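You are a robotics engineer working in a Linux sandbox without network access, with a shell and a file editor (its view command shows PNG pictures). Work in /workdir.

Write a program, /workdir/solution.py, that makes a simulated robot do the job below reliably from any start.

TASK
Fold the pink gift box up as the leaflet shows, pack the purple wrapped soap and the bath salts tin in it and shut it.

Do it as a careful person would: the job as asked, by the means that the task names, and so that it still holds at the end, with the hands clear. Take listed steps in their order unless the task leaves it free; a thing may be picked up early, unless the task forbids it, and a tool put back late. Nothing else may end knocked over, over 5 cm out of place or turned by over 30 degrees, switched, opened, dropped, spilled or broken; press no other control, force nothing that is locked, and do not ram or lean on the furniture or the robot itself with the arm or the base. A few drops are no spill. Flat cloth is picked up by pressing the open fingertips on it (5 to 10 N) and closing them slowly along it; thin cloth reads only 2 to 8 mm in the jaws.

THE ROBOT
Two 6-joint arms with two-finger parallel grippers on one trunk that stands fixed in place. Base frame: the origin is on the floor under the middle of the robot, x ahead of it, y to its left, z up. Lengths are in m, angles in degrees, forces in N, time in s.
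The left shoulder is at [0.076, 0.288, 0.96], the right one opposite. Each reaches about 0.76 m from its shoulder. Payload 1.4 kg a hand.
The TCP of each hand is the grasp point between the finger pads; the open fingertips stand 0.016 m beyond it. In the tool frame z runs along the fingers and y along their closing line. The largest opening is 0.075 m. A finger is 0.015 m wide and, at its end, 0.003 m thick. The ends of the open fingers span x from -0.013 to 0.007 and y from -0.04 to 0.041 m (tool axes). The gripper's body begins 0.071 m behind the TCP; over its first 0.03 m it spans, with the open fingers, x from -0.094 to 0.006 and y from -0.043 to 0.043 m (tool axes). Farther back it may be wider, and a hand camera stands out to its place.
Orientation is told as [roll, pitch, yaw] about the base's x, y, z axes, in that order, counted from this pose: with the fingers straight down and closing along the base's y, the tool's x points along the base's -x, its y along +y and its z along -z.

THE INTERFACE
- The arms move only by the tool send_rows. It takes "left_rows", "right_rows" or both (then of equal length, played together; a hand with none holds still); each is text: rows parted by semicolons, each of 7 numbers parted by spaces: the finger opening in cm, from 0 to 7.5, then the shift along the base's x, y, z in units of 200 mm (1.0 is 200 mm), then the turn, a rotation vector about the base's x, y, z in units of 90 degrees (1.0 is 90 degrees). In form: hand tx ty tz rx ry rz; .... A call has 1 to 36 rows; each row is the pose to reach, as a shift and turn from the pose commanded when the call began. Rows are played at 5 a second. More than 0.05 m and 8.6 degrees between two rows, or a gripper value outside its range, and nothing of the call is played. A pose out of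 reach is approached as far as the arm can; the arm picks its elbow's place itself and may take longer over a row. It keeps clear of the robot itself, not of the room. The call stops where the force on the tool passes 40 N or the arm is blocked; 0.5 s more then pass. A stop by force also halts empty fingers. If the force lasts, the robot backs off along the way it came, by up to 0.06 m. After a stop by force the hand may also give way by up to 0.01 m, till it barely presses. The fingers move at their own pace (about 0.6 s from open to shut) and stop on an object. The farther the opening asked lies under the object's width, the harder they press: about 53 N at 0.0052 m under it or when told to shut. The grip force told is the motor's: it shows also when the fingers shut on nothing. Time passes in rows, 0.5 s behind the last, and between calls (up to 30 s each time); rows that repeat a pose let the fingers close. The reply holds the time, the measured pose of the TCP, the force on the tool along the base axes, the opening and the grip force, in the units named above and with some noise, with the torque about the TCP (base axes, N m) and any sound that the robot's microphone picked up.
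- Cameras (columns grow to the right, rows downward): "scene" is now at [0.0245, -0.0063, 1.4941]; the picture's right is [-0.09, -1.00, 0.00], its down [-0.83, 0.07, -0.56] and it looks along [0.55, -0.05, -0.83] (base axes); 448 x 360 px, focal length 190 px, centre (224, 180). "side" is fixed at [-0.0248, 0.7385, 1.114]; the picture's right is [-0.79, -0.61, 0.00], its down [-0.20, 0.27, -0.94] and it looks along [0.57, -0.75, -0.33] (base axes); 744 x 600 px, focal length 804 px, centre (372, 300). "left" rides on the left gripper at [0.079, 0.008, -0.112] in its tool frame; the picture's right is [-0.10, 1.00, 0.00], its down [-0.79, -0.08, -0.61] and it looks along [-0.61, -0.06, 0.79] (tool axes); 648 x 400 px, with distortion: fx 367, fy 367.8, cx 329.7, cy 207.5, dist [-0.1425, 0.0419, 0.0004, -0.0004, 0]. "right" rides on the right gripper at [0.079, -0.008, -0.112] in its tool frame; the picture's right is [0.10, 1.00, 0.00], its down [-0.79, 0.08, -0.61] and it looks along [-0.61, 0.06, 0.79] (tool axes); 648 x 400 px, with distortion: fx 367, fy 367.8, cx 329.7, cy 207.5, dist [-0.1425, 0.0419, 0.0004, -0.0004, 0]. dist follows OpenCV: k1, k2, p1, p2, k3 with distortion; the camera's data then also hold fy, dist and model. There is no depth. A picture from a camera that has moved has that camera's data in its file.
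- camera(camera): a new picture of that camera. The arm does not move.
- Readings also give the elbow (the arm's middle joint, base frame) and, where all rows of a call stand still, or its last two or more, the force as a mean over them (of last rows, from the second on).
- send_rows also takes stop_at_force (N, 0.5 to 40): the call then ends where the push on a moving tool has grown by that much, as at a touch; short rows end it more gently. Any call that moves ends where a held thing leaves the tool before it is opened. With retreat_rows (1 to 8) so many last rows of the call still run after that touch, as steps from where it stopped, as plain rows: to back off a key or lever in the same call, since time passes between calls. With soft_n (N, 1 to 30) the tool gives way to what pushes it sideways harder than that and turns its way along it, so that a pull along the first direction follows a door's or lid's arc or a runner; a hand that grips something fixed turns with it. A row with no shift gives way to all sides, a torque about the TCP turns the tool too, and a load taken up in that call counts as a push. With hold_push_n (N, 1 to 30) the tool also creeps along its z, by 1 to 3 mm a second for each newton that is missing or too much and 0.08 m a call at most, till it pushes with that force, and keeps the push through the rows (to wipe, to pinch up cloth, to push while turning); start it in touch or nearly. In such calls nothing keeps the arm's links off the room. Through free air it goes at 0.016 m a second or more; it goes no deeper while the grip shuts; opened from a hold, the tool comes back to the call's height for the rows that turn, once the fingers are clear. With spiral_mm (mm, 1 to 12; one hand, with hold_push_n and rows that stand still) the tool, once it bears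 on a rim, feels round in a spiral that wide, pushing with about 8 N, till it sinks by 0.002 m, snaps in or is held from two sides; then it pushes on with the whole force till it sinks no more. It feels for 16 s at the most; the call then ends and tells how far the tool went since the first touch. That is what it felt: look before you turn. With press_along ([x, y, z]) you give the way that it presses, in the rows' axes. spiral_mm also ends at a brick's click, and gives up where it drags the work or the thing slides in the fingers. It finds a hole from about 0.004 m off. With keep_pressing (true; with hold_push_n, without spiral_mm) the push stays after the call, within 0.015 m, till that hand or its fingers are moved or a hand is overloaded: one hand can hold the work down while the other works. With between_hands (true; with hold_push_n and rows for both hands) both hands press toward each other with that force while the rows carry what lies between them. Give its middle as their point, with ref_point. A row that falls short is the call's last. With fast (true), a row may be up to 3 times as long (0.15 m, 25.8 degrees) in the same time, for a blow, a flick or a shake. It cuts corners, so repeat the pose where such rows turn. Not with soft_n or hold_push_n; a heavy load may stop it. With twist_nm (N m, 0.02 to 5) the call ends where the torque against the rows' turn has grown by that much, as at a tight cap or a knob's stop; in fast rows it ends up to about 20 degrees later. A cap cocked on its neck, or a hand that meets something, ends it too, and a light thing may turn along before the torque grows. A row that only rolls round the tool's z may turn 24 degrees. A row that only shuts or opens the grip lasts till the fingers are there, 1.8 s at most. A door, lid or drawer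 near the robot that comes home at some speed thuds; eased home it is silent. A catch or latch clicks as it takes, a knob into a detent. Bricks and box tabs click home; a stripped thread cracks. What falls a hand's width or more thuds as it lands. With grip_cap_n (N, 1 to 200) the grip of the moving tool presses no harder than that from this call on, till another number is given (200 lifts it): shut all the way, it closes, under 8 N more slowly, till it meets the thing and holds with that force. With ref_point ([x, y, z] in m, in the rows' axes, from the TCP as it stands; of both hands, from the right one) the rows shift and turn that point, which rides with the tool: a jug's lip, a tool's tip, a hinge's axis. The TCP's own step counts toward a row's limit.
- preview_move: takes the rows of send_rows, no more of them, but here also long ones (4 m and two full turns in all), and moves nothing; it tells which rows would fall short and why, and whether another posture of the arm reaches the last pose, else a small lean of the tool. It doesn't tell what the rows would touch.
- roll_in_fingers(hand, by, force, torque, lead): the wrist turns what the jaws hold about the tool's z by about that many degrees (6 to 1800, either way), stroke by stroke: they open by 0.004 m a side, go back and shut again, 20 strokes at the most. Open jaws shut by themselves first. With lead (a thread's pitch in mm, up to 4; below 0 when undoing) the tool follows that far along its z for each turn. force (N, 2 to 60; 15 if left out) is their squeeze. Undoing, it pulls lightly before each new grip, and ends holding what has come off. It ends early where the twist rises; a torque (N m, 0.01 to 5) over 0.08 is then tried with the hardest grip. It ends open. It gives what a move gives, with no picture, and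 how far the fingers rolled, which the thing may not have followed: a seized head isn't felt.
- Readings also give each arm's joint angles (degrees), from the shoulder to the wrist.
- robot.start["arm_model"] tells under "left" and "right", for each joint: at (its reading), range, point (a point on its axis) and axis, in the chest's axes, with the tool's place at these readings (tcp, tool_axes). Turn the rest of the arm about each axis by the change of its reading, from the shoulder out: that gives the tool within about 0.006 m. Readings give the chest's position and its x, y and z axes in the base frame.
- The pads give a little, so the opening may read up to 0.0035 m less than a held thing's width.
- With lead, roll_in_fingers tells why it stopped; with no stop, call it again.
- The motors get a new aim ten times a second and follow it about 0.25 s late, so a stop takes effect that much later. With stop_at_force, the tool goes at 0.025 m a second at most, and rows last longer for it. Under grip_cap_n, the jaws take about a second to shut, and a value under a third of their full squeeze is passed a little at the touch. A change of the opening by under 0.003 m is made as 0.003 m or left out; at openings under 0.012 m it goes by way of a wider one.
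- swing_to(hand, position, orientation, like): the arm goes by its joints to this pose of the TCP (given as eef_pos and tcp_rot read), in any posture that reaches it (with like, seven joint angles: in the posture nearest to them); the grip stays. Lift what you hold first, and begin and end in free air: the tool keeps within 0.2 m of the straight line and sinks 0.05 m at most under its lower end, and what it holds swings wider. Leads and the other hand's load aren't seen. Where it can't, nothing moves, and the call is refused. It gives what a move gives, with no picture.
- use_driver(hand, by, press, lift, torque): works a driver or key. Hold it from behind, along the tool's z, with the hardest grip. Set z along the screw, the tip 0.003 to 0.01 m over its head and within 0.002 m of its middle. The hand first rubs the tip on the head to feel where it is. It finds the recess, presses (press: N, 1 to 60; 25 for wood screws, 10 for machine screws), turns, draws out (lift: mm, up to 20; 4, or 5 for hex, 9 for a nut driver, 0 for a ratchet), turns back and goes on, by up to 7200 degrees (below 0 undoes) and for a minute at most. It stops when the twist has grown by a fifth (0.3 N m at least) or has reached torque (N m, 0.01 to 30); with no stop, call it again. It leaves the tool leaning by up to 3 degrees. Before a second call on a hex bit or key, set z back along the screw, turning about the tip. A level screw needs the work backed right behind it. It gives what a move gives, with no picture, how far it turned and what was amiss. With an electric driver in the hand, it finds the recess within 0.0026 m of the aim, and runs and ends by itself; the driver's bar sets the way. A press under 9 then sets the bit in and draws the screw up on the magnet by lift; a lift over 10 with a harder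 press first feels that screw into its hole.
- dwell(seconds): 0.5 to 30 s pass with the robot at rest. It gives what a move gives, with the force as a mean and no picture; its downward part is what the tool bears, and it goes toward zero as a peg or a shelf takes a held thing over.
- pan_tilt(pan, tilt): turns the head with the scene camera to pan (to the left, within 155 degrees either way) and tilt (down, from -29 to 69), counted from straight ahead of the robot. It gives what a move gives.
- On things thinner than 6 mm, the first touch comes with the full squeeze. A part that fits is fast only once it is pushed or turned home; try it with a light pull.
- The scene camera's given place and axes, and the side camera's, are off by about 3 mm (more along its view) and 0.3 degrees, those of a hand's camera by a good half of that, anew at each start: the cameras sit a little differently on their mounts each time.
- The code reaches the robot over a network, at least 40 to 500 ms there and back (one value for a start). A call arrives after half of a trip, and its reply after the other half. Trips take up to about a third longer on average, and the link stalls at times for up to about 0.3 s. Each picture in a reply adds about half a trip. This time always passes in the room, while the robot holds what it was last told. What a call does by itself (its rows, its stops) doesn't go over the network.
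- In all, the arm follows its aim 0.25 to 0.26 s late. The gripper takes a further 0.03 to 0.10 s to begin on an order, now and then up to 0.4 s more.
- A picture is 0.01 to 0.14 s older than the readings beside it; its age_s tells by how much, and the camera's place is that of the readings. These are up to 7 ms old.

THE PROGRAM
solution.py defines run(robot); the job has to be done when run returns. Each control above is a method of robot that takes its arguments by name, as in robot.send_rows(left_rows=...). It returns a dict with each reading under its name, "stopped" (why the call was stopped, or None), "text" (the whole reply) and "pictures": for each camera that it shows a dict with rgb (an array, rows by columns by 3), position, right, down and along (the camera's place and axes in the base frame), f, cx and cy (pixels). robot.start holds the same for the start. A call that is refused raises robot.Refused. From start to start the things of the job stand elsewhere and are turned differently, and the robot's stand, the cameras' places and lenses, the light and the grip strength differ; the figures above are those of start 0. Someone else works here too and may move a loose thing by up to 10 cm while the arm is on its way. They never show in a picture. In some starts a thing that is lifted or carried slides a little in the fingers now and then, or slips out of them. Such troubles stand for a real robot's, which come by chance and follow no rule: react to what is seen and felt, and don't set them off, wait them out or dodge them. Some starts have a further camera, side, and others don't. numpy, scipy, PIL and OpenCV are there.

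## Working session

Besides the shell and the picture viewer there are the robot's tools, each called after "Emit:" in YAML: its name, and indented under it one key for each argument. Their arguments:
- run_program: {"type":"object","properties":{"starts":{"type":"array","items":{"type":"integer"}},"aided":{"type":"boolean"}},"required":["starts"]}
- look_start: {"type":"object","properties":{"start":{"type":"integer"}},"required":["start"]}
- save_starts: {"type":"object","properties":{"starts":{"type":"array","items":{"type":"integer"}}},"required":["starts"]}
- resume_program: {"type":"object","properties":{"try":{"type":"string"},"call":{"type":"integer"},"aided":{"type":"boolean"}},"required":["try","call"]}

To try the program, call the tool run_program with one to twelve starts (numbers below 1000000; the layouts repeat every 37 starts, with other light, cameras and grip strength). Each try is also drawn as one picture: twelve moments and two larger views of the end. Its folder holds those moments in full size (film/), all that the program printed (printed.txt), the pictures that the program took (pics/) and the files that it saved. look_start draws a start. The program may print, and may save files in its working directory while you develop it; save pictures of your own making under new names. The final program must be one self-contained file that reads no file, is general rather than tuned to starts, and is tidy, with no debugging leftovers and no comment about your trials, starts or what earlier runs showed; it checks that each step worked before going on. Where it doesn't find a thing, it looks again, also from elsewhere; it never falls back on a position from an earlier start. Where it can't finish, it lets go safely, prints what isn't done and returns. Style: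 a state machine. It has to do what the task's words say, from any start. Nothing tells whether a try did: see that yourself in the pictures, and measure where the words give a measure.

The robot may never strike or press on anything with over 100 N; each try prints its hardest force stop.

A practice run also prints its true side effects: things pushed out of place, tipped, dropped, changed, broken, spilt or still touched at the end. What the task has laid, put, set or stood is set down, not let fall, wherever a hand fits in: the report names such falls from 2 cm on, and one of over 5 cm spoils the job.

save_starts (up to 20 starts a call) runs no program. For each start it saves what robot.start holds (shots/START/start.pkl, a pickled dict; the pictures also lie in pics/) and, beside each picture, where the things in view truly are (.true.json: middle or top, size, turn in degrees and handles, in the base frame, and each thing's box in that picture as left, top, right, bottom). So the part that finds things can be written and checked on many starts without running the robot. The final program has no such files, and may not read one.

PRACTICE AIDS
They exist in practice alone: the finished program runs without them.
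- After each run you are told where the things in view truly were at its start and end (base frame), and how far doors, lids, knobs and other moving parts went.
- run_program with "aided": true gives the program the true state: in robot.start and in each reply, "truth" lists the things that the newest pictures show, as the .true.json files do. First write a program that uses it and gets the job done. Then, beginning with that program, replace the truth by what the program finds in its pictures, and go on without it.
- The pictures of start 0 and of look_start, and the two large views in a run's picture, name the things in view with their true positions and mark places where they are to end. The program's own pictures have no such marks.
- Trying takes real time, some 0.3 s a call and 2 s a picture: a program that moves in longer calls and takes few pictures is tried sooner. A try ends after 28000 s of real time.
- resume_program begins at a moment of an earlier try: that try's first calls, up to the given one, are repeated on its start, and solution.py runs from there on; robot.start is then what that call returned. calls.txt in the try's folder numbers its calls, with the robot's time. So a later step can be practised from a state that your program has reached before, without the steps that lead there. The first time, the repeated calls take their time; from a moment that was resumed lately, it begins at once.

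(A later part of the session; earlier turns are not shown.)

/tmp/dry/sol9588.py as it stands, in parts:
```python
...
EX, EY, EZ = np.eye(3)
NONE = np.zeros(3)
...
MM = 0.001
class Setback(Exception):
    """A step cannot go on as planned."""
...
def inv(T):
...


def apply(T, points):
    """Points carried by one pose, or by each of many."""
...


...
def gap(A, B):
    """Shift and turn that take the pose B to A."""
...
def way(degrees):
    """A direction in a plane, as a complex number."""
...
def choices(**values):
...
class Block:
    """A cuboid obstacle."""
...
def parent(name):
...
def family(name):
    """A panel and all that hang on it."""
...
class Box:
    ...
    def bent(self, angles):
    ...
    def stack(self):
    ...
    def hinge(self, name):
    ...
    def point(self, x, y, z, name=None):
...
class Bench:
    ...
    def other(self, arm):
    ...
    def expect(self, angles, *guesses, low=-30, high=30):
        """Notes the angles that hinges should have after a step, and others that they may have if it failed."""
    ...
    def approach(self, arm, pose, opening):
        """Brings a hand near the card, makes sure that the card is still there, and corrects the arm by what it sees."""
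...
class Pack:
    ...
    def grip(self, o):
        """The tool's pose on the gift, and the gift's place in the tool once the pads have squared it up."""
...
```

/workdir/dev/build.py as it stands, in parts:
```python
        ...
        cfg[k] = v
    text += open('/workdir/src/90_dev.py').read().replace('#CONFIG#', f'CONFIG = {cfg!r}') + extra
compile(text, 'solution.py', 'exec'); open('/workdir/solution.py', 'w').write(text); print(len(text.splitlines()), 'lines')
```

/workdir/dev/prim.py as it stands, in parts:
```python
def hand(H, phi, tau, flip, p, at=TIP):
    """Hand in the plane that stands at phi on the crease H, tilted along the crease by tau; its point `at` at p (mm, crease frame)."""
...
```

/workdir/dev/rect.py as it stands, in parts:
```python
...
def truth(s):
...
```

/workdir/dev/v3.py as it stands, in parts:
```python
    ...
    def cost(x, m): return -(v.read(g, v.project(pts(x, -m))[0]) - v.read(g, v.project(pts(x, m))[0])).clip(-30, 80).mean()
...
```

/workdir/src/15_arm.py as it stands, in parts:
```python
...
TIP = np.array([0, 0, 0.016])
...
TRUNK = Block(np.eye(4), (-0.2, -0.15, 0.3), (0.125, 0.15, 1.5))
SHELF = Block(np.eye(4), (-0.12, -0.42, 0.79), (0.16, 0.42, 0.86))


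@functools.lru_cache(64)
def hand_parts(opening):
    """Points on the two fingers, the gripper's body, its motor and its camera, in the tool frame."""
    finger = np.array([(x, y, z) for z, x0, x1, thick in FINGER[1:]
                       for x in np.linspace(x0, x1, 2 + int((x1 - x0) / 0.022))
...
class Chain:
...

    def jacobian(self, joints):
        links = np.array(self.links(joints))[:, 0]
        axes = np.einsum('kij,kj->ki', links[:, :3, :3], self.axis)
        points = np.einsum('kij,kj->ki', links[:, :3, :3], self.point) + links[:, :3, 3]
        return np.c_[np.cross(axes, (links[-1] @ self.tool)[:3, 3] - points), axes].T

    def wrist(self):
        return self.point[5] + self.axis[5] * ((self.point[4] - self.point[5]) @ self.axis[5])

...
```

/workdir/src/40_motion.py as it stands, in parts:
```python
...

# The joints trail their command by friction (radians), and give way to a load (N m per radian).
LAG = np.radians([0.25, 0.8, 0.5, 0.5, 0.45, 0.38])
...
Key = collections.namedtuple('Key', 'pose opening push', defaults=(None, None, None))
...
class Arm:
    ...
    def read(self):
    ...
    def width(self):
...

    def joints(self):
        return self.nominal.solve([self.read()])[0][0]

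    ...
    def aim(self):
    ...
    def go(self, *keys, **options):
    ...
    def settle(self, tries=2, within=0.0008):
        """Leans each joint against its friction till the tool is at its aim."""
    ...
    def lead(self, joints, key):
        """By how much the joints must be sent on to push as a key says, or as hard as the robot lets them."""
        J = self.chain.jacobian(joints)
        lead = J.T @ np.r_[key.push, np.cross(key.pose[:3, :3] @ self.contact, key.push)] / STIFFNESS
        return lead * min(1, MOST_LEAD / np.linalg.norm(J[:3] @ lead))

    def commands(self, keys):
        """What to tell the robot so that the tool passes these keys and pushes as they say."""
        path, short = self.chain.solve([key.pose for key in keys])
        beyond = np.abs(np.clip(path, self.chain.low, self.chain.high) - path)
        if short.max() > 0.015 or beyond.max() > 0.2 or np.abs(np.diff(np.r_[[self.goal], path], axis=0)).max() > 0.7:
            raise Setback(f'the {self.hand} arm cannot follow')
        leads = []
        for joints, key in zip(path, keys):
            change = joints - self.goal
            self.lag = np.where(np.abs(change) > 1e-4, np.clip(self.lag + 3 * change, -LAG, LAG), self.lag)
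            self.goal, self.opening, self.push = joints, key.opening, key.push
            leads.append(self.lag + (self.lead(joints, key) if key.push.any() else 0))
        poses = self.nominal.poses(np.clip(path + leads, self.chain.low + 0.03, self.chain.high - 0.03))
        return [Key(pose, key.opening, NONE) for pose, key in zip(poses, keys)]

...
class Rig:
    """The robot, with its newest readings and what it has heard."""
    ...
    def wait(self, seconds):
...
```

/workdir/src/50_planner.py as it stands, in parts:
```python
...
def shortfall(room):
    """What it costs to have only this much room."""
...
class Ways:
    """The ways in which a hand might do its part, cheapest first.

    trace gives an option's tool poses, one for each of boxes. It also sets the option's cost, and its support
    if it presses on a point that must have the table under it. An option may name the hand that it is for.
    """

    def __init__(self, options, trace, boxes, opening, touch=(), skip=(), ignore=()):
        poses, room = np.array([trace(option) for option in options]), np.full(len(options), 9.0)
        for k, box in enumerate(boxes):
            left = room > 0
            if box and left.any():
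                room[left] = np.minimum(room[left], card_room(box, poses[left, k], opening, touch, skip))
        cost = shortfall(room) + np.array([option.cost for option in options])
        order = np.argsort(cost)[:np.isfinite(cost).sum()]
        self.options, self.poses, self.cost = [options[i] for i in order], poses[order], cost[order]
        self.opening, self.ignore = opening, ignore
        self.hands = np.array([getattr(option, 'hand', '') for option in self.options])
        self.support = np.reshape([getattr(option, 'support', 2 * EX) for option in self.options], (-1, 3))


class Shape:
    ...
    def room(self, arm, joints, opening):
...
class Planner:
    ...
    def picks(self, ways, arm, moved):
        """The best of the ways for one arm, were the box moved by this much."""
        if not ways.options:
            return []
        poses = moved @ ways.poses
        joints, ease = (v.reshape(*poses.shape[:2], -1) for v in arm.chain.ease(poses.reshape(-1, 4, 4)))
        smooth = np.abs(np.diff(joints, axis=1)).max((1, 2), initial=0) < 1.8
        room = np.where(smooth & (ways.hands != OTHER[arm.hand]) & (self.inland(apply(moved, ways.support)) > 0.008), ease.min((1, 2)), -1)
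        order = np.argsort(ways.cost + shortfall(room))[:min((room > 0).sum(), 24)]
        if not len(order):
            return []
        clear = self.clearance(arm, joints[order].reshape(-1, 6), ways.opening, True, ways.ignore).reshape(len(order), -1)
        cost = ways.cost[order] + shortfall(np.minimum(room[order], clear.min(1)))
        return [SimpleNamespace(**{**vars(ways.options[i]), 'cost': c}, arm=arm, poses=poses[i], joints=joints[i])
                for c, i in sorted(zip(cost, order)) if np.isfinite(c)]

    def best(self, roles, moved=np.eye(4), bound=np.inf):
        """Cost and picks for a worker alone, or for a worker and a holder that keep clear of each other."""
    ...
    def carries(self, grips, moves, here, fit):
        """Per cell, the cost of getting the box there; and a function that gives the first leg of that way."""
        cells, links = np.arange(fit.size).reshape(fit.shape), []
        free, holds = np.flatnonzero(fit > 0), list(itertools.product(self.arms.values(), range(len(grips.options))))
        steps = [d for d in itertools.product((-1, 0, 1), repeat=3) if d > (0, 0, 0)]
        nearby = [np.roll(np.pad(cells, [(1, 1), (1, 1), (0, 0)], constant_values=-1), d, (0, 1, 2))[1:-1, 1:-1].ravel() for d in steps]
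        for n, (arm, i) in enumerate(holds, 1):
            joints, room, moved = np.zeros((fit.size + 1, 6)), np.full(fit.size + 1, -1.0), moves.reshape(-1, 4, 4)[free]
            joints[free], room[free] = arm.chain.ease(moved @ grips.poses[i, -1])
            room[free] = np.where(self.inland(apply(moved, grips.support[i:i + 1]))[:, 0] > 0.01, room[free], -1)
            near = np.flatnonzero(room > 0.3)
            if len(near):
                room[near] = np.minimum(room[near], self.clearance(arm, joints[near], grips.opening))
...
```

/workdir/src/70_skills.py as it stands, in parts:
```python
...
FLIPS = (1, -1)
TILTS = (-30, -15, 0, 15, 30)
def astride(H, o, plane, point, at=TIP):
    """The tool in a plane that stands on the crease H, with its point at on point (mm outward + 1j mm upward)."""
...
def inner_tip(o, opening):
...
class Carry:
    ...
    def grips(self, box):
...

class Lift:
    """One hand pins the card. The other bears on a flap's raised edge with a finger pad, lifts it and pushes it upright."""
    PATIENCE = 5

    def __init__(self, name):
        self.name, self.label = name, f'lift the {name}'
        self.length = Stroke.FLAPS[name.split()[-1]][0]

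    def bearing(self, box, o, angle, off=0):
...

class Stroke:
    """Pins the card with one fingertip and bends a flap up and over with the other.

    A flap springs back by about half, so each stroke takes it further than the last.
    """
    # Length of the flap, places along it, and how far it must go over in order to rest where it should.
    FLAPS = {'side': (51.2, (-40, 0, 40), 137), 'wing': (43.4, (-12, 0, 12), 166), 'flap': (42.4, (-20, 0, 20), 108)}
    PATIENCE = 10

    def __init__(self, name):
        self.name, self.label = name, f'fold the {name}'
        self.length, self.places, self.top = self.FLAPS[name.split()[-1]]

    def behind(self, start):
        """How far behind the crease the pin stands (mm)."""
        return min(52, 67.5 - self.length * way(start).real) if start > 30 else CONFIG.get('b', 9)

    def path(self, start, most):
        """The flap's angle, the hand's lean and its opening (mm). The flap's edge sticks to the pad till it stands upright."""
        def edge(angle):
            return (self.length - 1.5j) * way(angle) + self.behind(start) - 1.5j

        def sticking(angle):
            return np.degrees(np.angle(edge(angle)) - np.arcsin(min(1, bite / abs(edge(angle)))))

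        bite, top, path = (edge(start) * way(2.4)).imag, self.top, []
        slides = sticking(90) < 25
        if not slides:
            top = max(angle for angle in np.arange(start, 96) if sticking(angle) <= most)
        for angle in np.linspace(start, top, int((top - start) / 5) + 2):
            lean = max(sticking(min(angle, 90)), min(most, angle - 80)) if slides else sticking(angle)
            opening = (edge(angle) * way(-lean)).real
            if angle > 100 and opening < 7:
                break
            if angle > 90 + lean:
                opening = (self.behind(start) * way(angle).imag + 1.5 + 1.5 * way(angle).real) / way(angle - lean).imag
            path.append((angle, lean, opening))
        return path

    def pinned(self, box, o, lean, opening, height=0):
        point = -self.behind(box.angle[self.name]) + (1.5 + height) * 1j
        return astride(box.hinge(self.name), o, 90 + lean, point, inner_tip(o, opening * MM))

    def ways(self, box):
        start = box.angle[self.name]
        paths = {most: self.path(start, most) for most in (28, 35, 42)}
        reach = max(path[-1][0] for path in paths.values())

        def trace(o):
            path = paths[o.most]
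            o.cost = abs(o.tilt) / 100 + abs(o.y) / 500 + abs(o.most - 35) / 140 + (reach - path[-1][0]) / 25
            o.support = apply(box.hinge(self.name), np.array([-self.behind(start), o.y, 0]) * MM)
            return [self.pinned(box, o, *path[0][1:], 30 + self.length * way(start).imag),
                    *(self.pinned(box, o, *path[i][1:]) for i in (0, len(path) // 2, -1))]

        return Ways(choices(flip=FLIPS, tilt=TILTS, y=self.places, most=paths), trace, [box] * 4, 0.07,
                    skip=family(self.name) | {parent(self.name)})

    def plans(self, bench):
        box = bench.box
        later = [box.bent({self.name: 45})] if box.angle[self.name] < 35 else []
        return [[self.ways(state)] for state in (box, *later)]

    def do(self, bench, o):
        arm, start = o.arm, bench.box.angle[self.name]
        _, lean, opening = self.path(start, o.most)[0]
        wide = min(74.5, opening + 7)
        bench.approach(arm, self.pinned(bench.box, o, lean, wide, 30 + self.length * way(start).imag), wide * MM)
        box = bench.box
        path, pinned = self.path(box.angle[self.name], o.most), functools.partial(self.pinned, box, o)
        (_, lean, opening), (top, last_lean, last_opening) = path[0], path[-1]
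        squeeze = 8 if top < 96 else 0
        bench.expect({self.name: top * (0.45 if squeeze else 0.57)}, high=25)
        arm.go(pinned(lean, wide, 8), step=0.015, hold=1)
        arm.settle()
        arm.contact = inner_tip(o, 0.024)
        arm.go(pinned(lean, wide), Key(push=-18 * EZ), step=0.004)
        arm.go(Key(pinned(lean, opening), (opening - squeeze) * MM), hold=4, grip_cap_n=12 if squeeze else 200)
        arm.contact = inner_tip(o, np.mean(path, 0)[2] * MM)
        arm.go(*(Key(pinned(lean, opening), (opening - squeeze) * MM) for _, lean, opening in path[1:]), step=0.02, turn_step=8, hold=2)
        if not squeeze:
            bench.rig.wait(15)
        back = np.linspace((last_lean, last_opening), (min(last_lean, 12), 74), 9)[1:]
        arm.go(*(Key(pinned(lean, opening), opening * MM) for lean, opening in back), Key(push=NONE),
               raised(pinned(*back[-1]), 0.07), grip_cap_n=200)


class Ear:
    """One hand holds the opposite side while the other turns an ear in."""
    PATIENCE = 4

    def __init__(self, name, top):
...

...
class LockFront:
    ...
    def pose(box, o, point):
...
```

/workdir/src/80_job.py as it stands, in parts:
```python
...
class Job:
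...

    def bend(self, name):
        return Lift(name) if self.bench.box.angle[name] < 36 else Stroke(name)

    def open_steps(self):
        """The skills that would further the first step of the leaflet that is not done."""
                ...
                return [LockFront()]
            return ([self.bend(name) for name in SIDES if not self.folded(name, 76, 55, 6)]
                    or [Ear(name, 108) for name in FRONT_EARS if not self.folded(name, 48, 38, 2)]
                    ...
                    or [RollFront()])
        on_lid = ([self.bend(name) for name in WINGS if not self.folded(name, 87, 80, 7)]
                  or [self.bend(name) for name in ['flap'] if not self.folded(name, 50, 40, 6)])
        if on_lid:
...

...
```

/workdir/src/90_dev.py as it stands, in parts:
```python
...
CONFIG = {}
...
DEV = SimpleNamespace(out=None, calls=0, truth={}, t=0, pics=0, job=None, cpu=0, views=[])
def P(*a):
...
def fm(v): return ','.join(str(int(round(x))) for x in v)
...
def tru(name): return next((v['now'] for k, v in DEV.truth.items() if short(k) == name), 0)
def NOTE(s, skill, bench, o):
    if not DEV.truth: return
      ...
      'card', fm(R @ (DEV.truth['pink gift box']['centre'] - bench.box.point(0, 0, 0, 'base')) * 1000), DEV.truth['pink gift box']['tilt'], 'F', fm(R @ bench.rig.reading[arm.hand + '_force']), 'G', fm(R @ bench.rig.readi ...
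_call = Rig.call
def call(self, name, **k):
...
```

Emit:
resume_program:
  try: "067_start2"
  call: 28
  aided: true

```text
start 2: the program ran to its end; ended at 218 s after 74 calls; force stops 1, the hardest at 40 N; side effects: none; picture: runs/077_start2/film.png
truly, at the start (base frame, m): pink gift box middle [0.426, 0.262, 0.721], turned -176.0 degrees; purple wrapped soap middle [0.491, -0.143, 0.734], turned -78.0 degrees; pink gift box inside top [0.426, 0.261, 0.723], turned -176.0 degrees; bath salts tin middle [0.406, -0.155, 0.734], turned -82.0 degrees; pink gift box right back ear middle [0.326, 0.159, 0.721], turned to 0.0 degrees (shut 90.0, open 0.0); pink gift box right side middle [0.319, 0.256, 0.721], turned to -0.0 degrees (shut 90.0, open 0.0); pink gift box right lid wing middle [0.342, 0.064, 0.721], turned to 0.0 degrees (shut 90.0, open 0.0); pink gift box back wall middle [0.432, 0.165, 0.721], turned to -0.0 degrees (shut 90.0, open 0.0); pink gift box right front ear middle [0.313, 0.353, 0.721], turned to -0.0 degrees (shut 90.0, open 0.0); pink gift box lid middle [0.438, 0.073, 0.721], turned to 0.0 degrees (shut 90.0, open 0.0); pink gift box front wall middle [0.42, 0.359, 0.721], turned to -0.0 degrees (shut 90.0, open 0.0); pink gift box wall top middle [0.418, 0.388, 0.721], turned to -0.0 degrees (shut 90.0, open 0.0); pink gift box lid flap middle [0.444, -0.014, 0.721], turned to 0.0 degrees (shut 90.0, open 0.0); pink gift box left back ear middle [0.539, 0.173, 0.721], turned to 0.0 degrees (shut 90.0, open 0.0); pink gift box inner wall middle [0.416, 0.417, 0.721], turned to -0.0 degrees (shut 90.0, open 0.0); pink gift box left side middle [0.533, 0.269, 0.721], turned to -0.0 degrees (shut 90.0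, open 0.0)
truly, at the end (base frame, m): pink gift box middle [0.396, 0.265, 0.721], turned -175.0 degrees; purple wrapped soap middle [0.491, -0.143, 0.734], turned -78.0 degrees; pink gift box inside top [0.396, 0.263, 0.723], turned -175.0 degrees; bath salts tin middle [0.406, -0.155, 0.734], turned -82.0 degrees; pink gift box left side middle [0.503, 0.275, 0.722], turned to 0.0 degrees (shut 90.0, open 0.0); pink gift box left back ear middle [0.511, 0.178, 0.722], turned to 0.0 degrees (shut 90.0, open 0.0); pink gift box left front ear middle [0.494, 0.372, 0.722], turned to 0.0 degrees (shut 90.0, open 0.0); pink gift box back wall middle [0.405, 0.168, 0.721], turned to -0.0 degrees (shut 90.0, open 0.0); pink gift box front wall middle [0.387, 0.362, 0.722], turned to 0.0 degrees (shut 90.0, open 0.0); pink gift box wall top middle [0.385, 0.391, 0.722], turned to -0.0 degrees (shut 90.0, open 0.0); pink gift box left lid wing middle [0.509, 0.082, 0.722], turned to 0.1 degrees (shut 90.0, open 0.0); pink gift box inner wall middle [0.382, 0.419, 0.722], turned to -0.0 degrees (shut 90.0, open 0.0); gift box leaflet middle [0.714, 0.143, 0.853], turned -96.0 degrees; pink gift box lid middle [0.413, 0.076, 0.722], turned to 0.0 degrees (shut 90.0, open 0.0); pink gift box right side middle [0.289, 0.255, 0.722], turned to 0.0 degrees (shut 90.0, open 0.0); pink gift box right back ear middle [0.298, 0.159, 0.722], turned to 0.0 degrees (shut 90.0, open 0.0)
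truly, parts that move: pink gift box right back ear turns from 90 (shut) to 0 (open) degrees: 0 at the start, 0 to 0 on the way, 0 at the end; pink gift box right side turns from 90 (shut) to 0 (open) degrees: -0 at the start, -0 to -0 on the way, 0 at the end; pink gift box right lid wing turns from 90 (shut) to 0 (open) degrees: 0 at the start, 0 to 0.2 on the way, 0.2 at the end; pink gift box back wall turns from 90 (shut) to 0 (open) degrees: -0 at the start, -0 to -0 on the way, -0 at the end; pink gift box right front ear turns from 90 (shut) to 0 (open) degrees: -0 at the start, -0 to -0 on the way, 0 at the end; pink gift box lid turns from 90 (shut) to 0 (open) degrees: 0 at the start, 0 to 0 on the way, 0 at the end; pink gift box front wall turns from 90 (shut) to 0 (open) degrees: -0 at the start, -0 to -0 on the way, 0 at the end; pink gift box wall top turns from 90 (shut) to 0 (open) degrees: -0 at the start, -0 to -0 on the way, -0 at the end
Setback: stopped in row 12 (left hand): the force on the tool passed its limit at 40 N (the readings are from after the stop)
```

```bash
cd /workdir; grep -v glance runs/077_start2/out.txt | cut -c1-170 | sed 's/^\[[^]]*\] *//'
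```

```text
== WORK fold the left side left flip=1 tilt=0 y=0 most=42 cost=0.05
('l', {'b': 5, 'P': 24, 'F': 4, 'rate': 0.25, 'parts': 4, 'low': -5, 'share': 0.45})
down    a= -0.0 lean  -4.2 w 20.3 g 0.0 bite 5.3 pin [-11.  -0.   0.] card 0,0,0 F -1,0,16 cmd 60
near    a= -0.0 lean  -3.7 w 8.3 g 1.0 bite 3.9 pin [-2. -0. -1.] card 0,0,0 F 3,-1,13 cmd 82
squeeze a=  0.0 lean  -3.5 w 5.1 g 0.1 bite 3.4 pin [ 1. -0. -2.] card 1,0,1 F -2,1,17 cmd 83
9       a=  0.0 lean   9.3 w 1.8 g 0.1 bite -8.5 pin [ 1. -1. -1.] card 1,0,0 F 6,0,11 cmd 73
20      a=  0.0 lean  19.5 w -1.7 g 0.0 bite -16.5 pin [ 0.  0. -2.] card 1,1,1 F 4,-1,12 cmd 70
TRUE 411,261,722 yaw -175.0 tilt 0 
== WORK fold the flap left flip=1 tilt=0 y=-20 most=42 cost=0.23
('f', {})
down    a=  0.0 lean  -4.8 w 19.3 g 0.1 bite 5.2 pin [-13. -19.  -1.] card 0,0,0 F -6,-2,15 cmd 55
near    a=  0.0 lean  -4.1 w 8.4 g 0.3 bite 3.6 pin [ -7. -18.  -3.] card 0,0,0 F 4,3,15 cmd 66
squeeze a=  0.0 lean  -3.9 w 5.4 g 0.3 bite 3.2 pin [ -3. -18.  -4.] card 1,0,0 F -1,-2,19 cmd 79
9       a=  0.1 lean   8.2 w 1.8 g 0.1 bite -6.2 pin [ -4. -17.  -3.] card 1,0,0 F 4,1,15 cmd 69
20      a=  0.1 lean  18.1 w -1.6 g 0.1 bite -12.6 pin [ -4. -18.  -3.] card 1,0,0 F 4,2,13 cmd 67
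TRUE 411,263,722 yaw -175.0 tilt 0 
== WORK fold the left wing left flip=-1 tilt=15 y=12 most=42 cost=0.26
('lw', {})
down    a=  0.0 lean  -4.5 w 19.1 g 0.1 bite 5.0 pin [-14.  14.   2.] card 0,0,0 F 2,-2,17 cmd 70
near    a=  0.0 lean  -4.5 w 8.3 g 0.6 bite 4.1 pin [-9. 13.  0.] card 0,0,0 F 1,-1,15 cmd 79
squeeze a=  0.0 lean  -4.2 w 5.1 g 0.0 bite 3.5 pin [-4. 14. -1.] card 0,0,0 F -1,0,17 cmd 80
9       a=  0.1 lean  13.9 w 1.6 g 0.0 bite -10.7 pin [20. -2. 21.] card 0,0,0 F 3,-1,16 cmd 103
20      a=  0.1 lean  18.5 w -1.9 g 0.0 bite -13.1 pin [-5. 13.  0.] card 0,0,0 F 4,-1,9 cmd 67
TRUE 409,264,722 yaw -175.0 tilt 0 
== WORK fold the right wing left flip=1 tilt=-30 y=0 most=42 cost=0.38
('rw', {})
down    a=  0.1 lean  -4.9 w 19.4 g 0.1 bite 5.1 pin [-12.  -4.   3.] card 0,0,0 F -1,-3,22 cmd 70
near    a=  0.1 lean  -4.0 w 8.6 g 1.1 bite 3.3 pin [-4. -5.  1.] card 0,0,0 F 3,-2,20 cmd 45
squeeze a=  0.1 lean  -3.7 w 4.9 g 2.8 bite 3.0 pin [-0. -5.  0.] card 0,1,0 F 1,-2,24 cmd 74
9       a=  0.1 lean   8.1 w 3.9 g 0.0 bite -6.9 pin [-3. -6. -0.] card 0,1,0 F 6,0,25 cmd 70
20      a=  0.1 lean  18.3 w -0.2 g 0.0 bite -13.9 pin [-4. -5.  0.] card 0,1,0 F 5,-2,27 cmd 65
TRUE 409,263,722 yaw -176.0 tilt 0 
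== WORK fold the left side left flip=1 tilt=0 y=0 most=42 cost=0.05
('l', {'parts': 1})
down    a=  0.0 lean  -4.4 w 19.5 g 0.1 bite 5.4 pin [-11.   2.   1.] card 0,0,0 F -1,0,16 cmd 58
near    a=  0.0 lean  -3.9 w 8.5 g 0.4 bite 4.1 pin [-5.  2. -1.] card 0,0,0 F 3,1,15 cmd 79
squeeze a=  0.0 lean  -4.0 w 5.3 g 0.0 bite 3.9 pin [-0.  2. -2.] card 0,0,0 F -2,0,18 cmd 82
stopped: stopped in row 12 (left hand): the force on the tool passed its limit at 40 N (the reading
PRINT Setback: stopped in row 12 (left hand): the force on the tool passed its limit at 40 N (the readings are from after the stop)
TRUE 406,263,722 yaw -176.0 tilt 0 
== WORK fold the flap left flip=1 tilt=0 y=0 most=42 cost=0.14
('f', {})
down    a=  0.1 lean  -3.9 w 18.8 g 0.2 bite 4.2 pin [-10.   2.  -3.] card 0,0,0 F -2,-3,13 cmd 51
near    a=  0.1 lean  -3.9 w 8.1 g 1.1 bite 3.5 pin [-6.  3. -4.] card 1,0,0 F 1,-3,14 cmd 62
squeeze a=  0.1 lean  -2.2 w 4.9 g 0.0 bite 1.9 pin [4. 9. 6.] card 1,0,0 F 2,-1,21 cmd 89
42      a=  0.1 lean  39.7 w -6.4 g 0.0 bite -22.9 pin [-3.  2. -3.] card 2,0,0 F 2,1,12 cmd 67
TRUE 405,266,722 yaw -176.0 tilt 0 
== WORK fold the left side left flip=1 tilt=0 y=0 most=42 cost=0.05
('l', {})
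down    a=  0.0 lean  -4.6 w 19.8 g 0.0 bite 5.7 pin [-12.   3.   1.] card 0,0,0 F -4,0,14 cmd 57
near    a=  0.0 lean  -4.0 w 7.8 g 1.2 bite 4.1 pin [-4.  3. -1.] card 0,0,0 F 0,0,13 cmd 79
squeeze a=  0.0 lean  -3.9 w 4.6 g 0.1 bite 3.8 pin [ 0.  3. -2.] card 0,0,0 F -1,0,19 cmd 82
42      a=  0.0 lean  40.7 w -6.2 g 0.0 bite -29.4 pin [ 0.  1. -1.] card 1,0,-1 F -2,1,13 cmd 81
TRUE 396,265,721 yaw -175.0 tilt 0 
STOP
END 396,265,721 yaw -175.0 tilt 0  {'fold the left side': 1} setbacks 1
```

```bash
cd /workdir; ls runs/077_start2 | head -30; grep -n "" runs/077_start2/calls.txt | sed -n '56,60p;78,84p' | cut -c1-700
```

```text
calls.txt
film
film.png
my_0030_left.jpg
my_0039_scene.jpg
my_0041_left.jpg
my_0050_scene.jpg
my_0052_left.jpg
my_0061_scene.jpg
my_0063_left.jpg
my_0071_scene.jpg
my_0073_left.jpg
my_0081_scene.jpg
my_0085_left.jpg
my_0093_scene.jpg
my_0095_left.jpg
my_0102_scene.jpg
out.txt
pics
printed.txt
solution.py
state_0028.bin
state_0039.bin
state_0050.bin
state_0061.bin
state_0071.bin
state_0081.bin
state_0093.bin
state_0102.bin
v_0030_glance.pkl
56:56 123.6 s send_rows
57:57 125.5 s send_rows
58:58 126.7 s send_rows
59:59 128.0 s send_rows
60:60 131.3 s send_rows
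78:78 168.6 s send_rows
79:79 170.1 s send_rows
80:80 172.3 s send_rows
81:81 172.5 s camera
82:82 180.7 s send_rows
83:83 183.1 s send_rows
84:84 184.0 s swing_to
```

```bash
cd /workdir; python3 - <<'EOF'
p='/workdir/src/70_skills.py'; s=open(p).read()
a=s.index('class Lift:'); b=s.index('class Ear:')
s=s[:a]+'''class Stroke:
    """Pins the card with one fingertip and bends a flap with the other.

    A flap springs back by about half, so each stroke takes it further than the last. While it lies low it is
    pinched between its edge and its crease, and turns with the hand. Once it is steep it is swept over.
    """
    # Length of the flap, places along it, and how far it must go over in order to rest where it should.
    FLAPS = {'side': (51.2, (-30, 0, 30), 137), 'wing': (43.4, (-12, 0, 12), 166), 'flap': (42.4, (-20, 0, 20), 108)}
    PATIENCE, STEEP, PIN = 12, 38, 22

    def __init__(self, name):
        self.name, self.label = name, f'fold the {name}'
        self.length, self.places, self.top = self.FLAPS[name.split()[-1]]

    def pinch(self, start, most):
        span = ((self.length - 1.5j) * way(start + 3)).real
        return [(start + 3 + lean, lean, span + 4 - 0.22 * lean, 4 - 0.22 * lean) for lean in np.linspace(-3, most, 8)]

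    def sweep(self, start, most):
        """The flap's edge sticks to the pad till it stands upright. Then it slides, and at last the fingertip bears on its back."""
        def edge(angle):
            return (self.length - 1.5j) * way(angle) + behind - 1.5j

        def sticking(angle):
            return np.degrees(np.angle(edge(angle)) - np.arcsin(min(1, bite / abs(edge(angle)))))

        behind, path = min(52, 67.5 - self.length * way(start).real), []
        bite = (edge(start) * way(2.4)).imag
        for angle in np.linspace(start, self.top, int(max(self.top - start, 0) / 5) + 2):
            lean = max(sticking(min(angle, 90)), min(most, angle - 80))
            opening = (edge(angle) * way(-lean)).real
            if angle > 100 and opening < 7:
                break
            if angle > 90 + lean:
                opening = (behind * way(angle).imag + 1.5 + 1.5 * way(angle).real) / way(angle - lean).imag
            path.append((angle, lean, opening, behind))
        return path

    def path(self, box, most):
        """The flap's angle, the hand's lean, its opening (mm) and how far the pin is behind the crease (mm)."""
        start = box.angle[self.name]
        return self.pinch(start, most) if start < self.STEEP else self.sweep(start, most)

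    def key(self, box, o, lean, opening, behind, height=0):
        return Key(astride(box.hinge(self.name), o, 90 + lean, -behind + (1.5 + height) * 1j, inner_tip(o, opening * MM)), opening * MM)

    def opened(self, box, o, height=0):
        """The open hand astride the flap."""
        _, lean, opening, behind = self.path(box, o.most)[0]
        wide = min(74.5, opening + 15)
        return self.key(box, o, lean, wide, behind + (wide - opening) * 0.55, height)

    def hovering(self, box, o):
        return self.opened(box, o, 30 + self.length * way(box.angle[self.name]).imag)

    def ways(self, box):
        paths = {most: self.path(box, most) for most in (28, 35, 42, 48)}
        reach = max(path[-1][0] for path in paths.values())

        def trace(o):
            path = paths[o.most]
            o.cost = abs(o.tilt) / (60 if path[0][0] < 5 else 150) + abs(o.y) / 500 + o.most / 1000 + (reach - path[-1][0]) / 60
            o.support = apply(box.hinge(self.name), np.array([-path[0][3] - 5, o.y, 0]) * MM)
            return [self.hovering(box, o).pose, *(self.key(box, o, *path[i][1:]).pose for i in (0, len(path) // 2, -1))]

        return Ways(choices(flip=FLIPS, tilt=TILTS, y=self.places, most=paths), trace, [box] * 4, 0.065,
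                    skip=family(self.name) | {parent(self.name)}, press=self.PIN)

    def plans(self, bench):
        box = bench.box
        later = [box.bent({self.name: 45})] if box.angle[self.name] < self.STEEP else []
        return [[self.ways(state)] for state in (box, *later)]

    def seize(self, box, o, push):
        """Gets a low flap's edge against the pad. The outer fingertip must stay on the table, but lightly enough to slide."""
        arm, H, share = o.arm, box.hinge(self.name), 0.3
        _, lean, opening, behind = self.path(box, o.most)[0]
        for _ in range(4):
            arm.go(self.opened(box, o, 8)._replace(push=NONE), step=0.015, hold=1)
            arm.settle(1, 0.002)
            arm.contact = inner_tip(o, (1 - 2 * share) * opening * MM)
            arm.go(self.opened(box, o), Key(push=-14 * EZ), step=0.004)
            level = lean - np.degrees(gap(arm.pose(), arm.aim())[3:] @ H[:3, 1])
            NOTE('down', self, o, box)
            arm.go(self.key(box, o, level, opening + 3.3, behind + 3.3)._replace(push=push), hold=1)
            NOTE('near', self, o, box)
            arm.go(self.key(box, o, level, opening, behind), hold=2)
            NOTE('squeeze', self, o, box)
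            if arm.grip() > 3:
                return
            beyond = apply(inv(H) @ arm.pose(), inner_tip(o, -arm.width()))[0] / MM - (opening - behind)
            share += 0.13 if beyond < 1 else -0.13
            arm.go(Key(push=NONE), self.key(box, o, level, opening, behind, 8))
        raise Setback(f'the {self.name} has not been seized')

    def do(self, bench, o):
        arm = o.arm
        bench.approach(arm, *self.hovering(bench.box, o)[:2])
        box = bench.box
        path, pin = self.path(box, o.most), -self.PIN * EZ - 4 * box.hinge(self.name)[:3, 0]
        (start, *first), (top, lean, opening, behind) = path[0], path[-1]
        bench.expect({self.name: max(start, 0.62 * (top - 13))}, high=20)
        if start < self.STEEP:
            self.seize(box, o, pin)
        else:
            arm.go(self.opened(box, o, 8), step=0.015, hold=1)
            arm.settle(1, 0.002)
            arm.contact = inner_tip(o, 0.04)
            arm.go(self.opened(box, o), Key(push=-14 * EZ), self.key(box, o, *first)._replace(push=pin), step=0.004)
            NOTE('down', self, o, box)
        arm.contact = inner_tip(o, np.mean(path, 0)[2] * MM)
        arm.go(*(self.key(box, o, *step[1:]) for step in path[1:]), step=0.02, turn_step=8, hold=2)
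        NOTE(f'top {top:.0f}', self, o, box)
        bench.rig.wait(15 if top > 96 else 5)
        back = np.linspace((lean, opening, behind), (min(lean, 12), min(first[1] + 15, 74), max(behind, 6)), 7)[1:]
        arm.go(*(self.key(box, o, *step) for step in back), Key(push=NONE), self.key(box, o, *back[-1], 70))


'''+s[b:]
open(p,'w').write(s)

p='/workdir/src/15_arm.py'; s=open(p).read()
a=s.index('    def jacobian(self, joints):'); b=s.index('    def wrist(self):')
s=s[:a]+'''    def yields(self, joints, force, contact):
        """For many postures, how far the joints and the TCP must be sent on to push with a point of the tool."""
        links = np.stack(self.links(joints), 1)
        axes = np.einsum('nkij,kj->nki', links[..., :3, :3], self.axis)
        points = np.einsum('nkij,kj->nki', links[..., :3, :3], self.point) + links[..., :3, 3]
        tool = links[:, -1] @ self.tool
        leads = np.cross(axes, apply(tool, [contact]) - points) @ force / STIFFNESS
        return leads, np.linalg.norm(np.einsum('nk,nki->ni', leads, np.cross(axes, tool[:, None, :3, 3] - points)), axis=1)

'''+s[b:]
s=s.replace("""SHELF = Block(np.eye(4), (-0.12, -0.42, 0.79), (0.16, 0.42, 0.86))
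""","""SHELF = Block(np.eye(4), (-0.12, -0.42, 0.79), (0.16, 0.42, 0.86))
# The joints trail their command by friction (radians), and give way to a load (N m per radian).
LAG = np.radians([0.25, 0.8, 0.5, 0.5, 0.45, 0.38])
STIFFNESS = np.array([80, 80, 80, 10, 10, 10.0])
# An arm counts as blocked if its tool stays much farther than this behind its command.
MOST_LEAD = 0.08
""")
open(p,'w').write(s)

p='/workdir/src/40_motion.py'; s=open(p).read()
a=s.index('# The joints trail'); b=s.index('HOME = ')
s=s[:a]+s[b:]
a=s.index("        J = self.chain.jacobian(joints)"); b=s.index("    def commands(self, keys):")
s=s[:a]+'''        (lead,), (far,) = self.chain.yields(joints, key.push, self.contact)
        return lead * min(1, MOST_LEAD / far)

'''+s[b:]
s=s.replace("""    def joints(self):
        return self.nominal""","""    def grip(self):
        return self.rig.reading[self.hand + '_grip_force']

    def joints(self):
        return self.nominal""")
open(p,'w').write(s)

p='/workdir/src/50_planner.py'; s=open(p).read()
s=s.replace("""    if it presses on a point that must have the table under it. An option may name the hand that it is for.
""","""    if it presses on a point that must have the table under it. An option may name the hand that it is for.
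    press is the force (N) with which the hand should be able to bear down.
""")
s=s.replace("touch=(), skip=(), ignore=()):\n        poses, room","touch=(), skip=(), ignore=(), press=0):\n        poses, room")
s=s.replace("self.opening, self.ignore = opening, ignore","self.opening, self.ignore, self.press = opening, ignore, press")
s=s.replace("""        cost = ways.cost[order] + shortfall(np.minimum(room[order], clear.min(1)))
""","""        cost = ways.cost[order] + shortfall(np.minimum(room[order], clear.min(1)))
        if ways.press:
            far = arm.chain.yields(joints[order].reshape(-1, 6), -ways.press * EZ, TIP)[1].reshape(len(order), -1)
            cost += 0.8 * np.maximum(far[:, -2:].mean(1) / MOST_LEAD - 1, 0)
""")
s=s.replace("if d > (0, 0, 0)]","if d > (0, 0, 0) and (turning or not d[2])]")
s=s.replace("""        cells, links = np.arange(fit.size).reshape(fit.shape), []
""","""        cells, links, turning = np.arange(fit.size).reshape(fit.shape), [], any(o.side for o in grips.options)
""")
open(p,'w').write(s)

p='/workdir/src/80_job.py'; s=open(p).read()
a=s.index('    def bend(self, name):'); b=s.index('    def open_steps(self):')
s=s[:a]+s[b:]
s=s.replace('self.bend(name)','Stroke(name)').replace("76, 55, 6)","76, 55, 8)").replace("87, 80, 7)","87, 80, 9)").replace("50, 40, 6)","50, 40, 8)")
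open(p,'w').write(s)

p='/workdir/src/90_dev.py'; s=open(p).read()
a=s.index('def NOTE('); b=s.index('_call = Rig.call')
s=s[:a]+'''def NOTE(s, skill, o, box):
    if not DEV.truth or not CONFIG.get('notes', 1): return
    arm = o.arm; H = box.hinge(skill.name); R = H[:3, :3].T; z = -(R @ arm.pose()[:3, 2]); a = tru(skill.name)
    tips = [apply(inv(H) @ arm.pose(), inner_tip(o, m * arm.width())) * 1000 for m in (1, -1)]
    P(f'   {s:7} a={a:5.1f} lean {np.degrees(np.arctan2(-z[0], z[2])):5.1f} w {arm.width() * 1000:.1f} g {arm.grip()} pin {fm(tips[0])} out {fm(tips[1])}',
      'card', fm(R @ (DEV.truth['pink gift box']['centre'] - box.point(0, 0, 0, 'base')) * 1000), 'F', fm(R @ arm.rig.reading[arm.hand + '_force']), 'cmd', fm([np.linalg.norm(gap(arm.commanded, arm.read())[:3]) * 1000]))
'''+s[b:]
open(p,'w').write(s)
EOF
grep -n "jacobian" src/*.py; cat src/30_vision.py
```

```text
# ---------------------------------------------------------------- fitting the card to pictures

class View:
    """A picture freed of its lens distortion, with the pose that its camera is believed to have."""

    def __init__(self, picture, pose):
        rgb, self.pose, self.f = picture['rgb'], pose, picture['f']
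        centre = np.array([picture['cx'], picture['cy']]) - 0.5
        lens = np.array([[self.f, 0, centre[0]], [0, picture.get('fy', self.f), centre[1]], [0, 0, 1]])
        border = np.array([48, 24]) * ('dist' in picture)
        self.centre, self.size = centre + border, np.array(rgb.shape[1::-1]) + 2 * border
        plain = np.array([[self.f, 0, self.centre[0]], [0, self.f, self.centre[1]], [0, 0, 1]])
        maps = cv2.initUndistortRectifyMap(lens, np.array(picture.get('dist', np.zeros(5)), float), None, plain,
                                           tuple(map(int, self.size)), cv2.CV_32FC1)
        self.rgb = cv2.remap(rgb, *maps, cv2.INTER_LINEAR, borderMode=cv2.BORDER_REPLICATE)
        self.clear = cv2.remap(np.pad(np.ones(np.subtract(rgb.shape[:2], 6), np.uint8), 3), *maps, cv2.INTER_NEAREST)
        r, g, b = self.colours(0.7)
        # Where the light burns the card out it is white, not pink.
        white, dark, purple = np.maximum(b - 205, 0), np.maximum(60 - r, 0), np.maximum(b - r - 20, 0)
        self.pink = np.clip(r + b - 2 * g + 0.8 * white - 0.5 * dark - 6 * purple, -25, 70)

    def colours(self, blur):
        return cv2.split(cv2.GaussianBlur(self.rgb.astype(np.float32), (0, 0), blur))

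    def project(self, points):
        """Pixels and depths."""
        p = apply(inv(self.pose), points)
        return p[..., :2] / np.maximum(p[..., 2:], 0.01) * self.f + self.centre, p[..., 2]

    def rays(self, pixels):
        return np.c_[(pixels - self.centre) / self.f, np.ones(len(pixels))] @ self.pose[:3, :3].T

    def on_level(self, pixels, z):
        rays = self.rays(pixels)
        return self.pose[:3, 3] + rays * ((z - self.pose[2, 3]) / np.minimum(rays[:, 2:], -1e-3))

    @staticmethod
    def read(image, pixels):
        rows = np.asarray(pixels, np.float32).reshape(-1, pixels.shape[-2], 2)
        if not rows.size:
            return np.zeros(pixels.shape[:-1], image.dtype)
        parts = [cv2.remap(image, rows[i:i + 30000], None, cv2.INTER_LINEAR) for i in range(0, len(rows), 30000)]
        return np.concatenate(parts).reshape(pixels.shape[:-1])

    def hide(self, points, margin=5):
        """Leaves out the part of the picture that a convex thing with these points covers."""
        pixels, depth = self.project(points)
        if (depth > 0.02).sum() > 2:
            hull = cv2.convexHull(np.clip(pixels[depth > 0.02], -3000, 3000).astype(np.int32))
            cv2.fillConvexPoly(self.clear, hull, 0)
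            cv2.polylines(self.clear, [hull], True, 0, 2 * margin)

    def edges(self, box, every=1):
        """The rim points at which this view should see pink end, each with the way out of the pink."""
        eye, R = self.pose[:3, 3], box.stack[RIM.panel[::every], :3, :3]
        up, out = np.r_[R[:, :, 2], -R[:, :, 2]], np.tile(np.einsum('nij,nj->ni', R, RIM.out[::every]), (2, 1))
        points = np.tile(box.rim[::every], (2, 1)) + up * HALF_CARD * MM
        pixels, depth = self.project(points)
        facing = np.maximum(np.sum(up * (eye - points), 1), np.sum(out * (eye - points), 1)) > 0
        i = np.flatnonzero(facing & (depth > 0.04) & (self.read(self.clear, pixels) > 0))
        along = self.project(points[i] + MM * np.cross(up[i], out[i]))[0] - pixels[i]
        scale = np.linalg.norm(along, axis=1) + 1e-9
        across = along[:, ::-1] * [1, -1] / scale[:, None]
        near, pink = (v.reshape(2, -1) for v in box.cast(eye, self.rays(np.r_[pixels[i] - across, pixels[i] + across])))
        keep = (pink[0] != pink[1]) & (near.max(0) * (depth[i] - 0.004) < 1) & (scale * depth[i] > 0.25 * MM * self.f)
        i, across = i[keep], (across * np.where(pink[:1].T, 1, -1))[keep]
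        return SimpleNamespace(point=points[i], pixel=pixels[i], depth=depth[i], across=across,
                               panel=np.tile(RIM.panel[::every], 2)[i],
                               length=np.tile(RIM.length[::every], 2)[i] * scale[keep] * every / MM)

    def steps(self, edges, reach):
        """Offsets across the edges, and by how much the pink drops at each."""
        offsets = np.arange(-reach - 1.5, reach + 1.51, 0.5)
        line = edges.pixel[:, None] + offsets[:, None] * edges.across[:, None]
        along = edges.across[:, None, ::-1] * [1, -1]
        pink = np.mean([self.read(self.pink, line + t * along) for t in (-4, -2, 0, 2, 4)], 0)
        seen = self.read(self.clear, line)
        drop = (pink[:, :-6] + pink[:, 1:-5] - pink[:, 5:-1] - pink[:, 6:]) / 2
        return offsets[3:-3], drop * seen[:, :-6] * seen[:, 6:]

    def odds(self):
        """From -1 where there is no card to 1 where there is."""
        return np.clip((cv2.GaussianBlur(self.pink, (0, 0), 1.2) - 17) / 12, -1, 1) * self.clear

    def agreement(self, box, every=2):
        """Pixels of the card's edges that the picture bears out, less those that it does not, plus pink covered."""
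        edges = self.edges(box, every)
        offsets, drop = self.steps(edges, 2.5)
        found = (np.minimum(drop / 28, 1) * (1 - (offsets / 4) ** 2)).max(1, initial=0)
        grid = np.mgrid[4:self.size[0]:8, 4:self.size[1]:8].reshape(2, -1).T
        grid = grid[self.clear[grid[:, 1], grid[:, 0]] > 0]
        pink = box.cast(self.pose[:3, 3], self.rays(grid))[1]
        return edges.length @ (found - 0.4) + 2.5 * self.odds[grid[pink, 1], grid[pink, 0]].sum()


def search(views, images, points, weights, place, reach, swing, step=0.012, turn_step=8.0):
    """The place near a given one at which the weighted points gather the most of the images."""
    x, y, yaw = *place[:2, 3], heading(place)
    for _ in range(3):
        xs, ys, yaws = (c + np.arange(-np.ceil(r / s), np.ceil(r / s) + 1) * s for c, r, s in (
            (x, np.ravel(reach)[0], step), (y, np.ravel(reach)[-1], step), (yaw, swing, turn_step)))
        spots = np.array([(a, b, 0) for a in xs for b in ys])[:, None]
        scores = np.array([sum(view.read(image, view.project(apply(lying(0, 0, a, place[2, 3]), points) + spots)[0])
                               for view, image in zip(views, images)) @ weights for a in yaws])
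        i, j = np.unravel_index(scores.argmax(), scores.shape)
        x, y, yaw = *spots[j, 0, :2], yaws[i]
        reach, swing, step, turn_step = step, min(swing, turn_step), step / 3, turn_step / 3
    return lying(x, y, yaw, place[2, 3]), scores.max() / np.abs(weights).sum()


def relocate(views, box, reach, swing, steps=(0.01, 6), skip=()):
    """Finds the box, folded as it is, after it has moved."""
    keep = ~np.isin(RIM.panel, [PANELS.index(name) for name in skip])
    inward = np.einsum('nij,nj->ni', box.stack[RIM.panel, :3, :3], RIM.out) * 0.004
    points = apply(inv(box.place), (box.rim - inward)[keep])[::4]
    images = [np.minimum(view.odds, 2 * view.odds) for view in views]
    return box.at(search(views, images, points, np.ones(len(points)), box.place, reach, swing, *steps)[0])


OWN = 3 + len(PANELS)


def sensitivity(view, box, e):
    """How far each edge point moves across its edge (pixels) with the box's place, its hinges and the view's pose."""
    H = np.array([box.hinge(name) for name in PANELS])
    slope = np.c_[e.across * view.f, -np.sum(e.across * (e.pixel - view.centre), 1)] / e.depth[:, None] @ view.pose[:3, :3].T
    moments = np.cross(e.point[:, None] - H[:, :3, 3], slope[:, None])
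    return np.c_[slope[:, :2], np.cross(e.point - box.place[:3, 3], slope)[:, 2],
                 -np.einsum('nki,ki->nk', moments, H[:, :3, 1]) * CARRIES[e.panel],
                 -slope, -np.cross(e.point - view.pose[:3, 3], slope)]


def spreads(slide, hinges, wobble, views=1):
    return np.r_[slide, slide, slide / 0.15, np.radians([hinges[name] for name in PANELS]),
                 np.tile(np.repeat([wobble[0], np.radians(wobble[1])], 3), views)]


def foreseen(view, box, wobble):
    """The information that a view would give on the box's place and hinges, and its number of edge points."""
    J = sensitivity(view, box, view.edges(box, 2))
    N = J.T @ J + np.diag(spreads(np.inf, dict.fromkeys(PANELS, np.inf), wobble) ** -2.0)
    return N[:OWN, :OWN] - N[:OWN, OWN:] @ np.linalg.solve(N[OWN:, OWN:], N[OWN:, :OWN]), 2 * len(J)


def refine(views, box, slide, hinges, wobble, reaches=(14, 8, 5, 3)):
    """Fits the box's place, its hinges and the views' poses to the edges in the views.

    slide (m), hinges (degrees per panel) and wobble (m and degrees) say how far these may be off. The result
    holds the box, corrected copies of the views, how many edge points were found and which panels were not.
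    """
    views, spread = [copy.copy(view) for view in views], spreads(slide, hinges, wobble, len(views))
    prior, total = np.diag(spread ** -2.0), np.zeros(len(spread))
    for reach in reaches:
        rows, drops, panels = [], [], []
        for v, view in enumerate(views):
            e = view.edges(box)
            offsets, drop = view.steps(e, reach)
            J = np.zeros((len(drop), len(spread)))
            J[:, np.r_[:OWN, OWN + 6 * v:OWN + 6 * v + 6]] = sensitivity(view, box, e)
            rows.append(J), drops.append(drop), panels.append(e.panel)
        J, drop, panels, step = np.vstack(rows), np.vstack(drops), np.concatenate(panels), np.zeros(len(spread))
        peak = np.pad((drop[:, 1:-1] >= drop[:, :-2]) & (drop[:, 1:-1] > drop[:, 2:]), ((0, 0), (1, 1)))
        strength, each = peak * np.clip(drop / 25 - 0.25, 0, 1), np.arange(len(drop))
        for window in np.geomspace(reach, max(0.8, reach / 4), 6):
            match = strength / (1 + ((offsets - (J @ step)[:, None]) / window) ** 2) ** 2
            j = np.clip(match.argmax(1), 1, len(offsets) - 2)
            a, b, c = (drop[each, j + d] for d in (-1, 0, 1))
            target = offsets[j] + 0.5 * np.clip(0.5 * (a - c) / np.minimum(a - 2 * b + c, -1e-6), -1, 1)
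            weighted = J.T * match[each, j] / (1.5 * window) ** 2
            normal = weighted @ J + prior
            step = np.linalg.solve(normal, weighted @ target - prior @ total)
        total += step
        box = Box(lying(*box.place[:2, 3] + step[:2], heading(box.place) + np.degrees(step[2])),
                  {name: box.angle[name] + d for name, d in zip(PANELS, np.degrees(step[3:OWN]))})
        for view, d in zip(views, step[OWN:].reshape(-1, 6)):
            view.pose = shift(d[:3]) @ about(view.pose[:3, 3], d[3:]) @ view.pose
    found, covariance = (strength[each, j] > 0.2) & (np.abs(target - J @ step) < 1.5), np.linalg.inv(normal)
    hits, tries = np.bincount(panels, found, len(PANELS)), np.bincount(panels, minlength=len(PANELS))
    return SimpleNamespace(box=box, views=views, count=found.sum(), expected=len(found), covariance=covariance,
                           share=found.sum() / max(len(found), 1), score=sum(view.agreement(box) for view in views),
                           doubt=dict(zip(PANELS, np.degrees(np.sqrt(np.diag(covariance)[3:OWN])))),
                           missed=[name for name, hit, n in zip(PANELS, hits, tries) if hit < 0.45 * n - 3])


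def scan(views, box, name, low, high):
    """The box with one hinge at the angle that agrees best with the views."""
    trials = [box.bent({name: angle}) for angle in np.arange(low, high + 1, 3.0)]
    return max(trials, key=lambda trial: sum(view.agreement(trial) for view in views))
```

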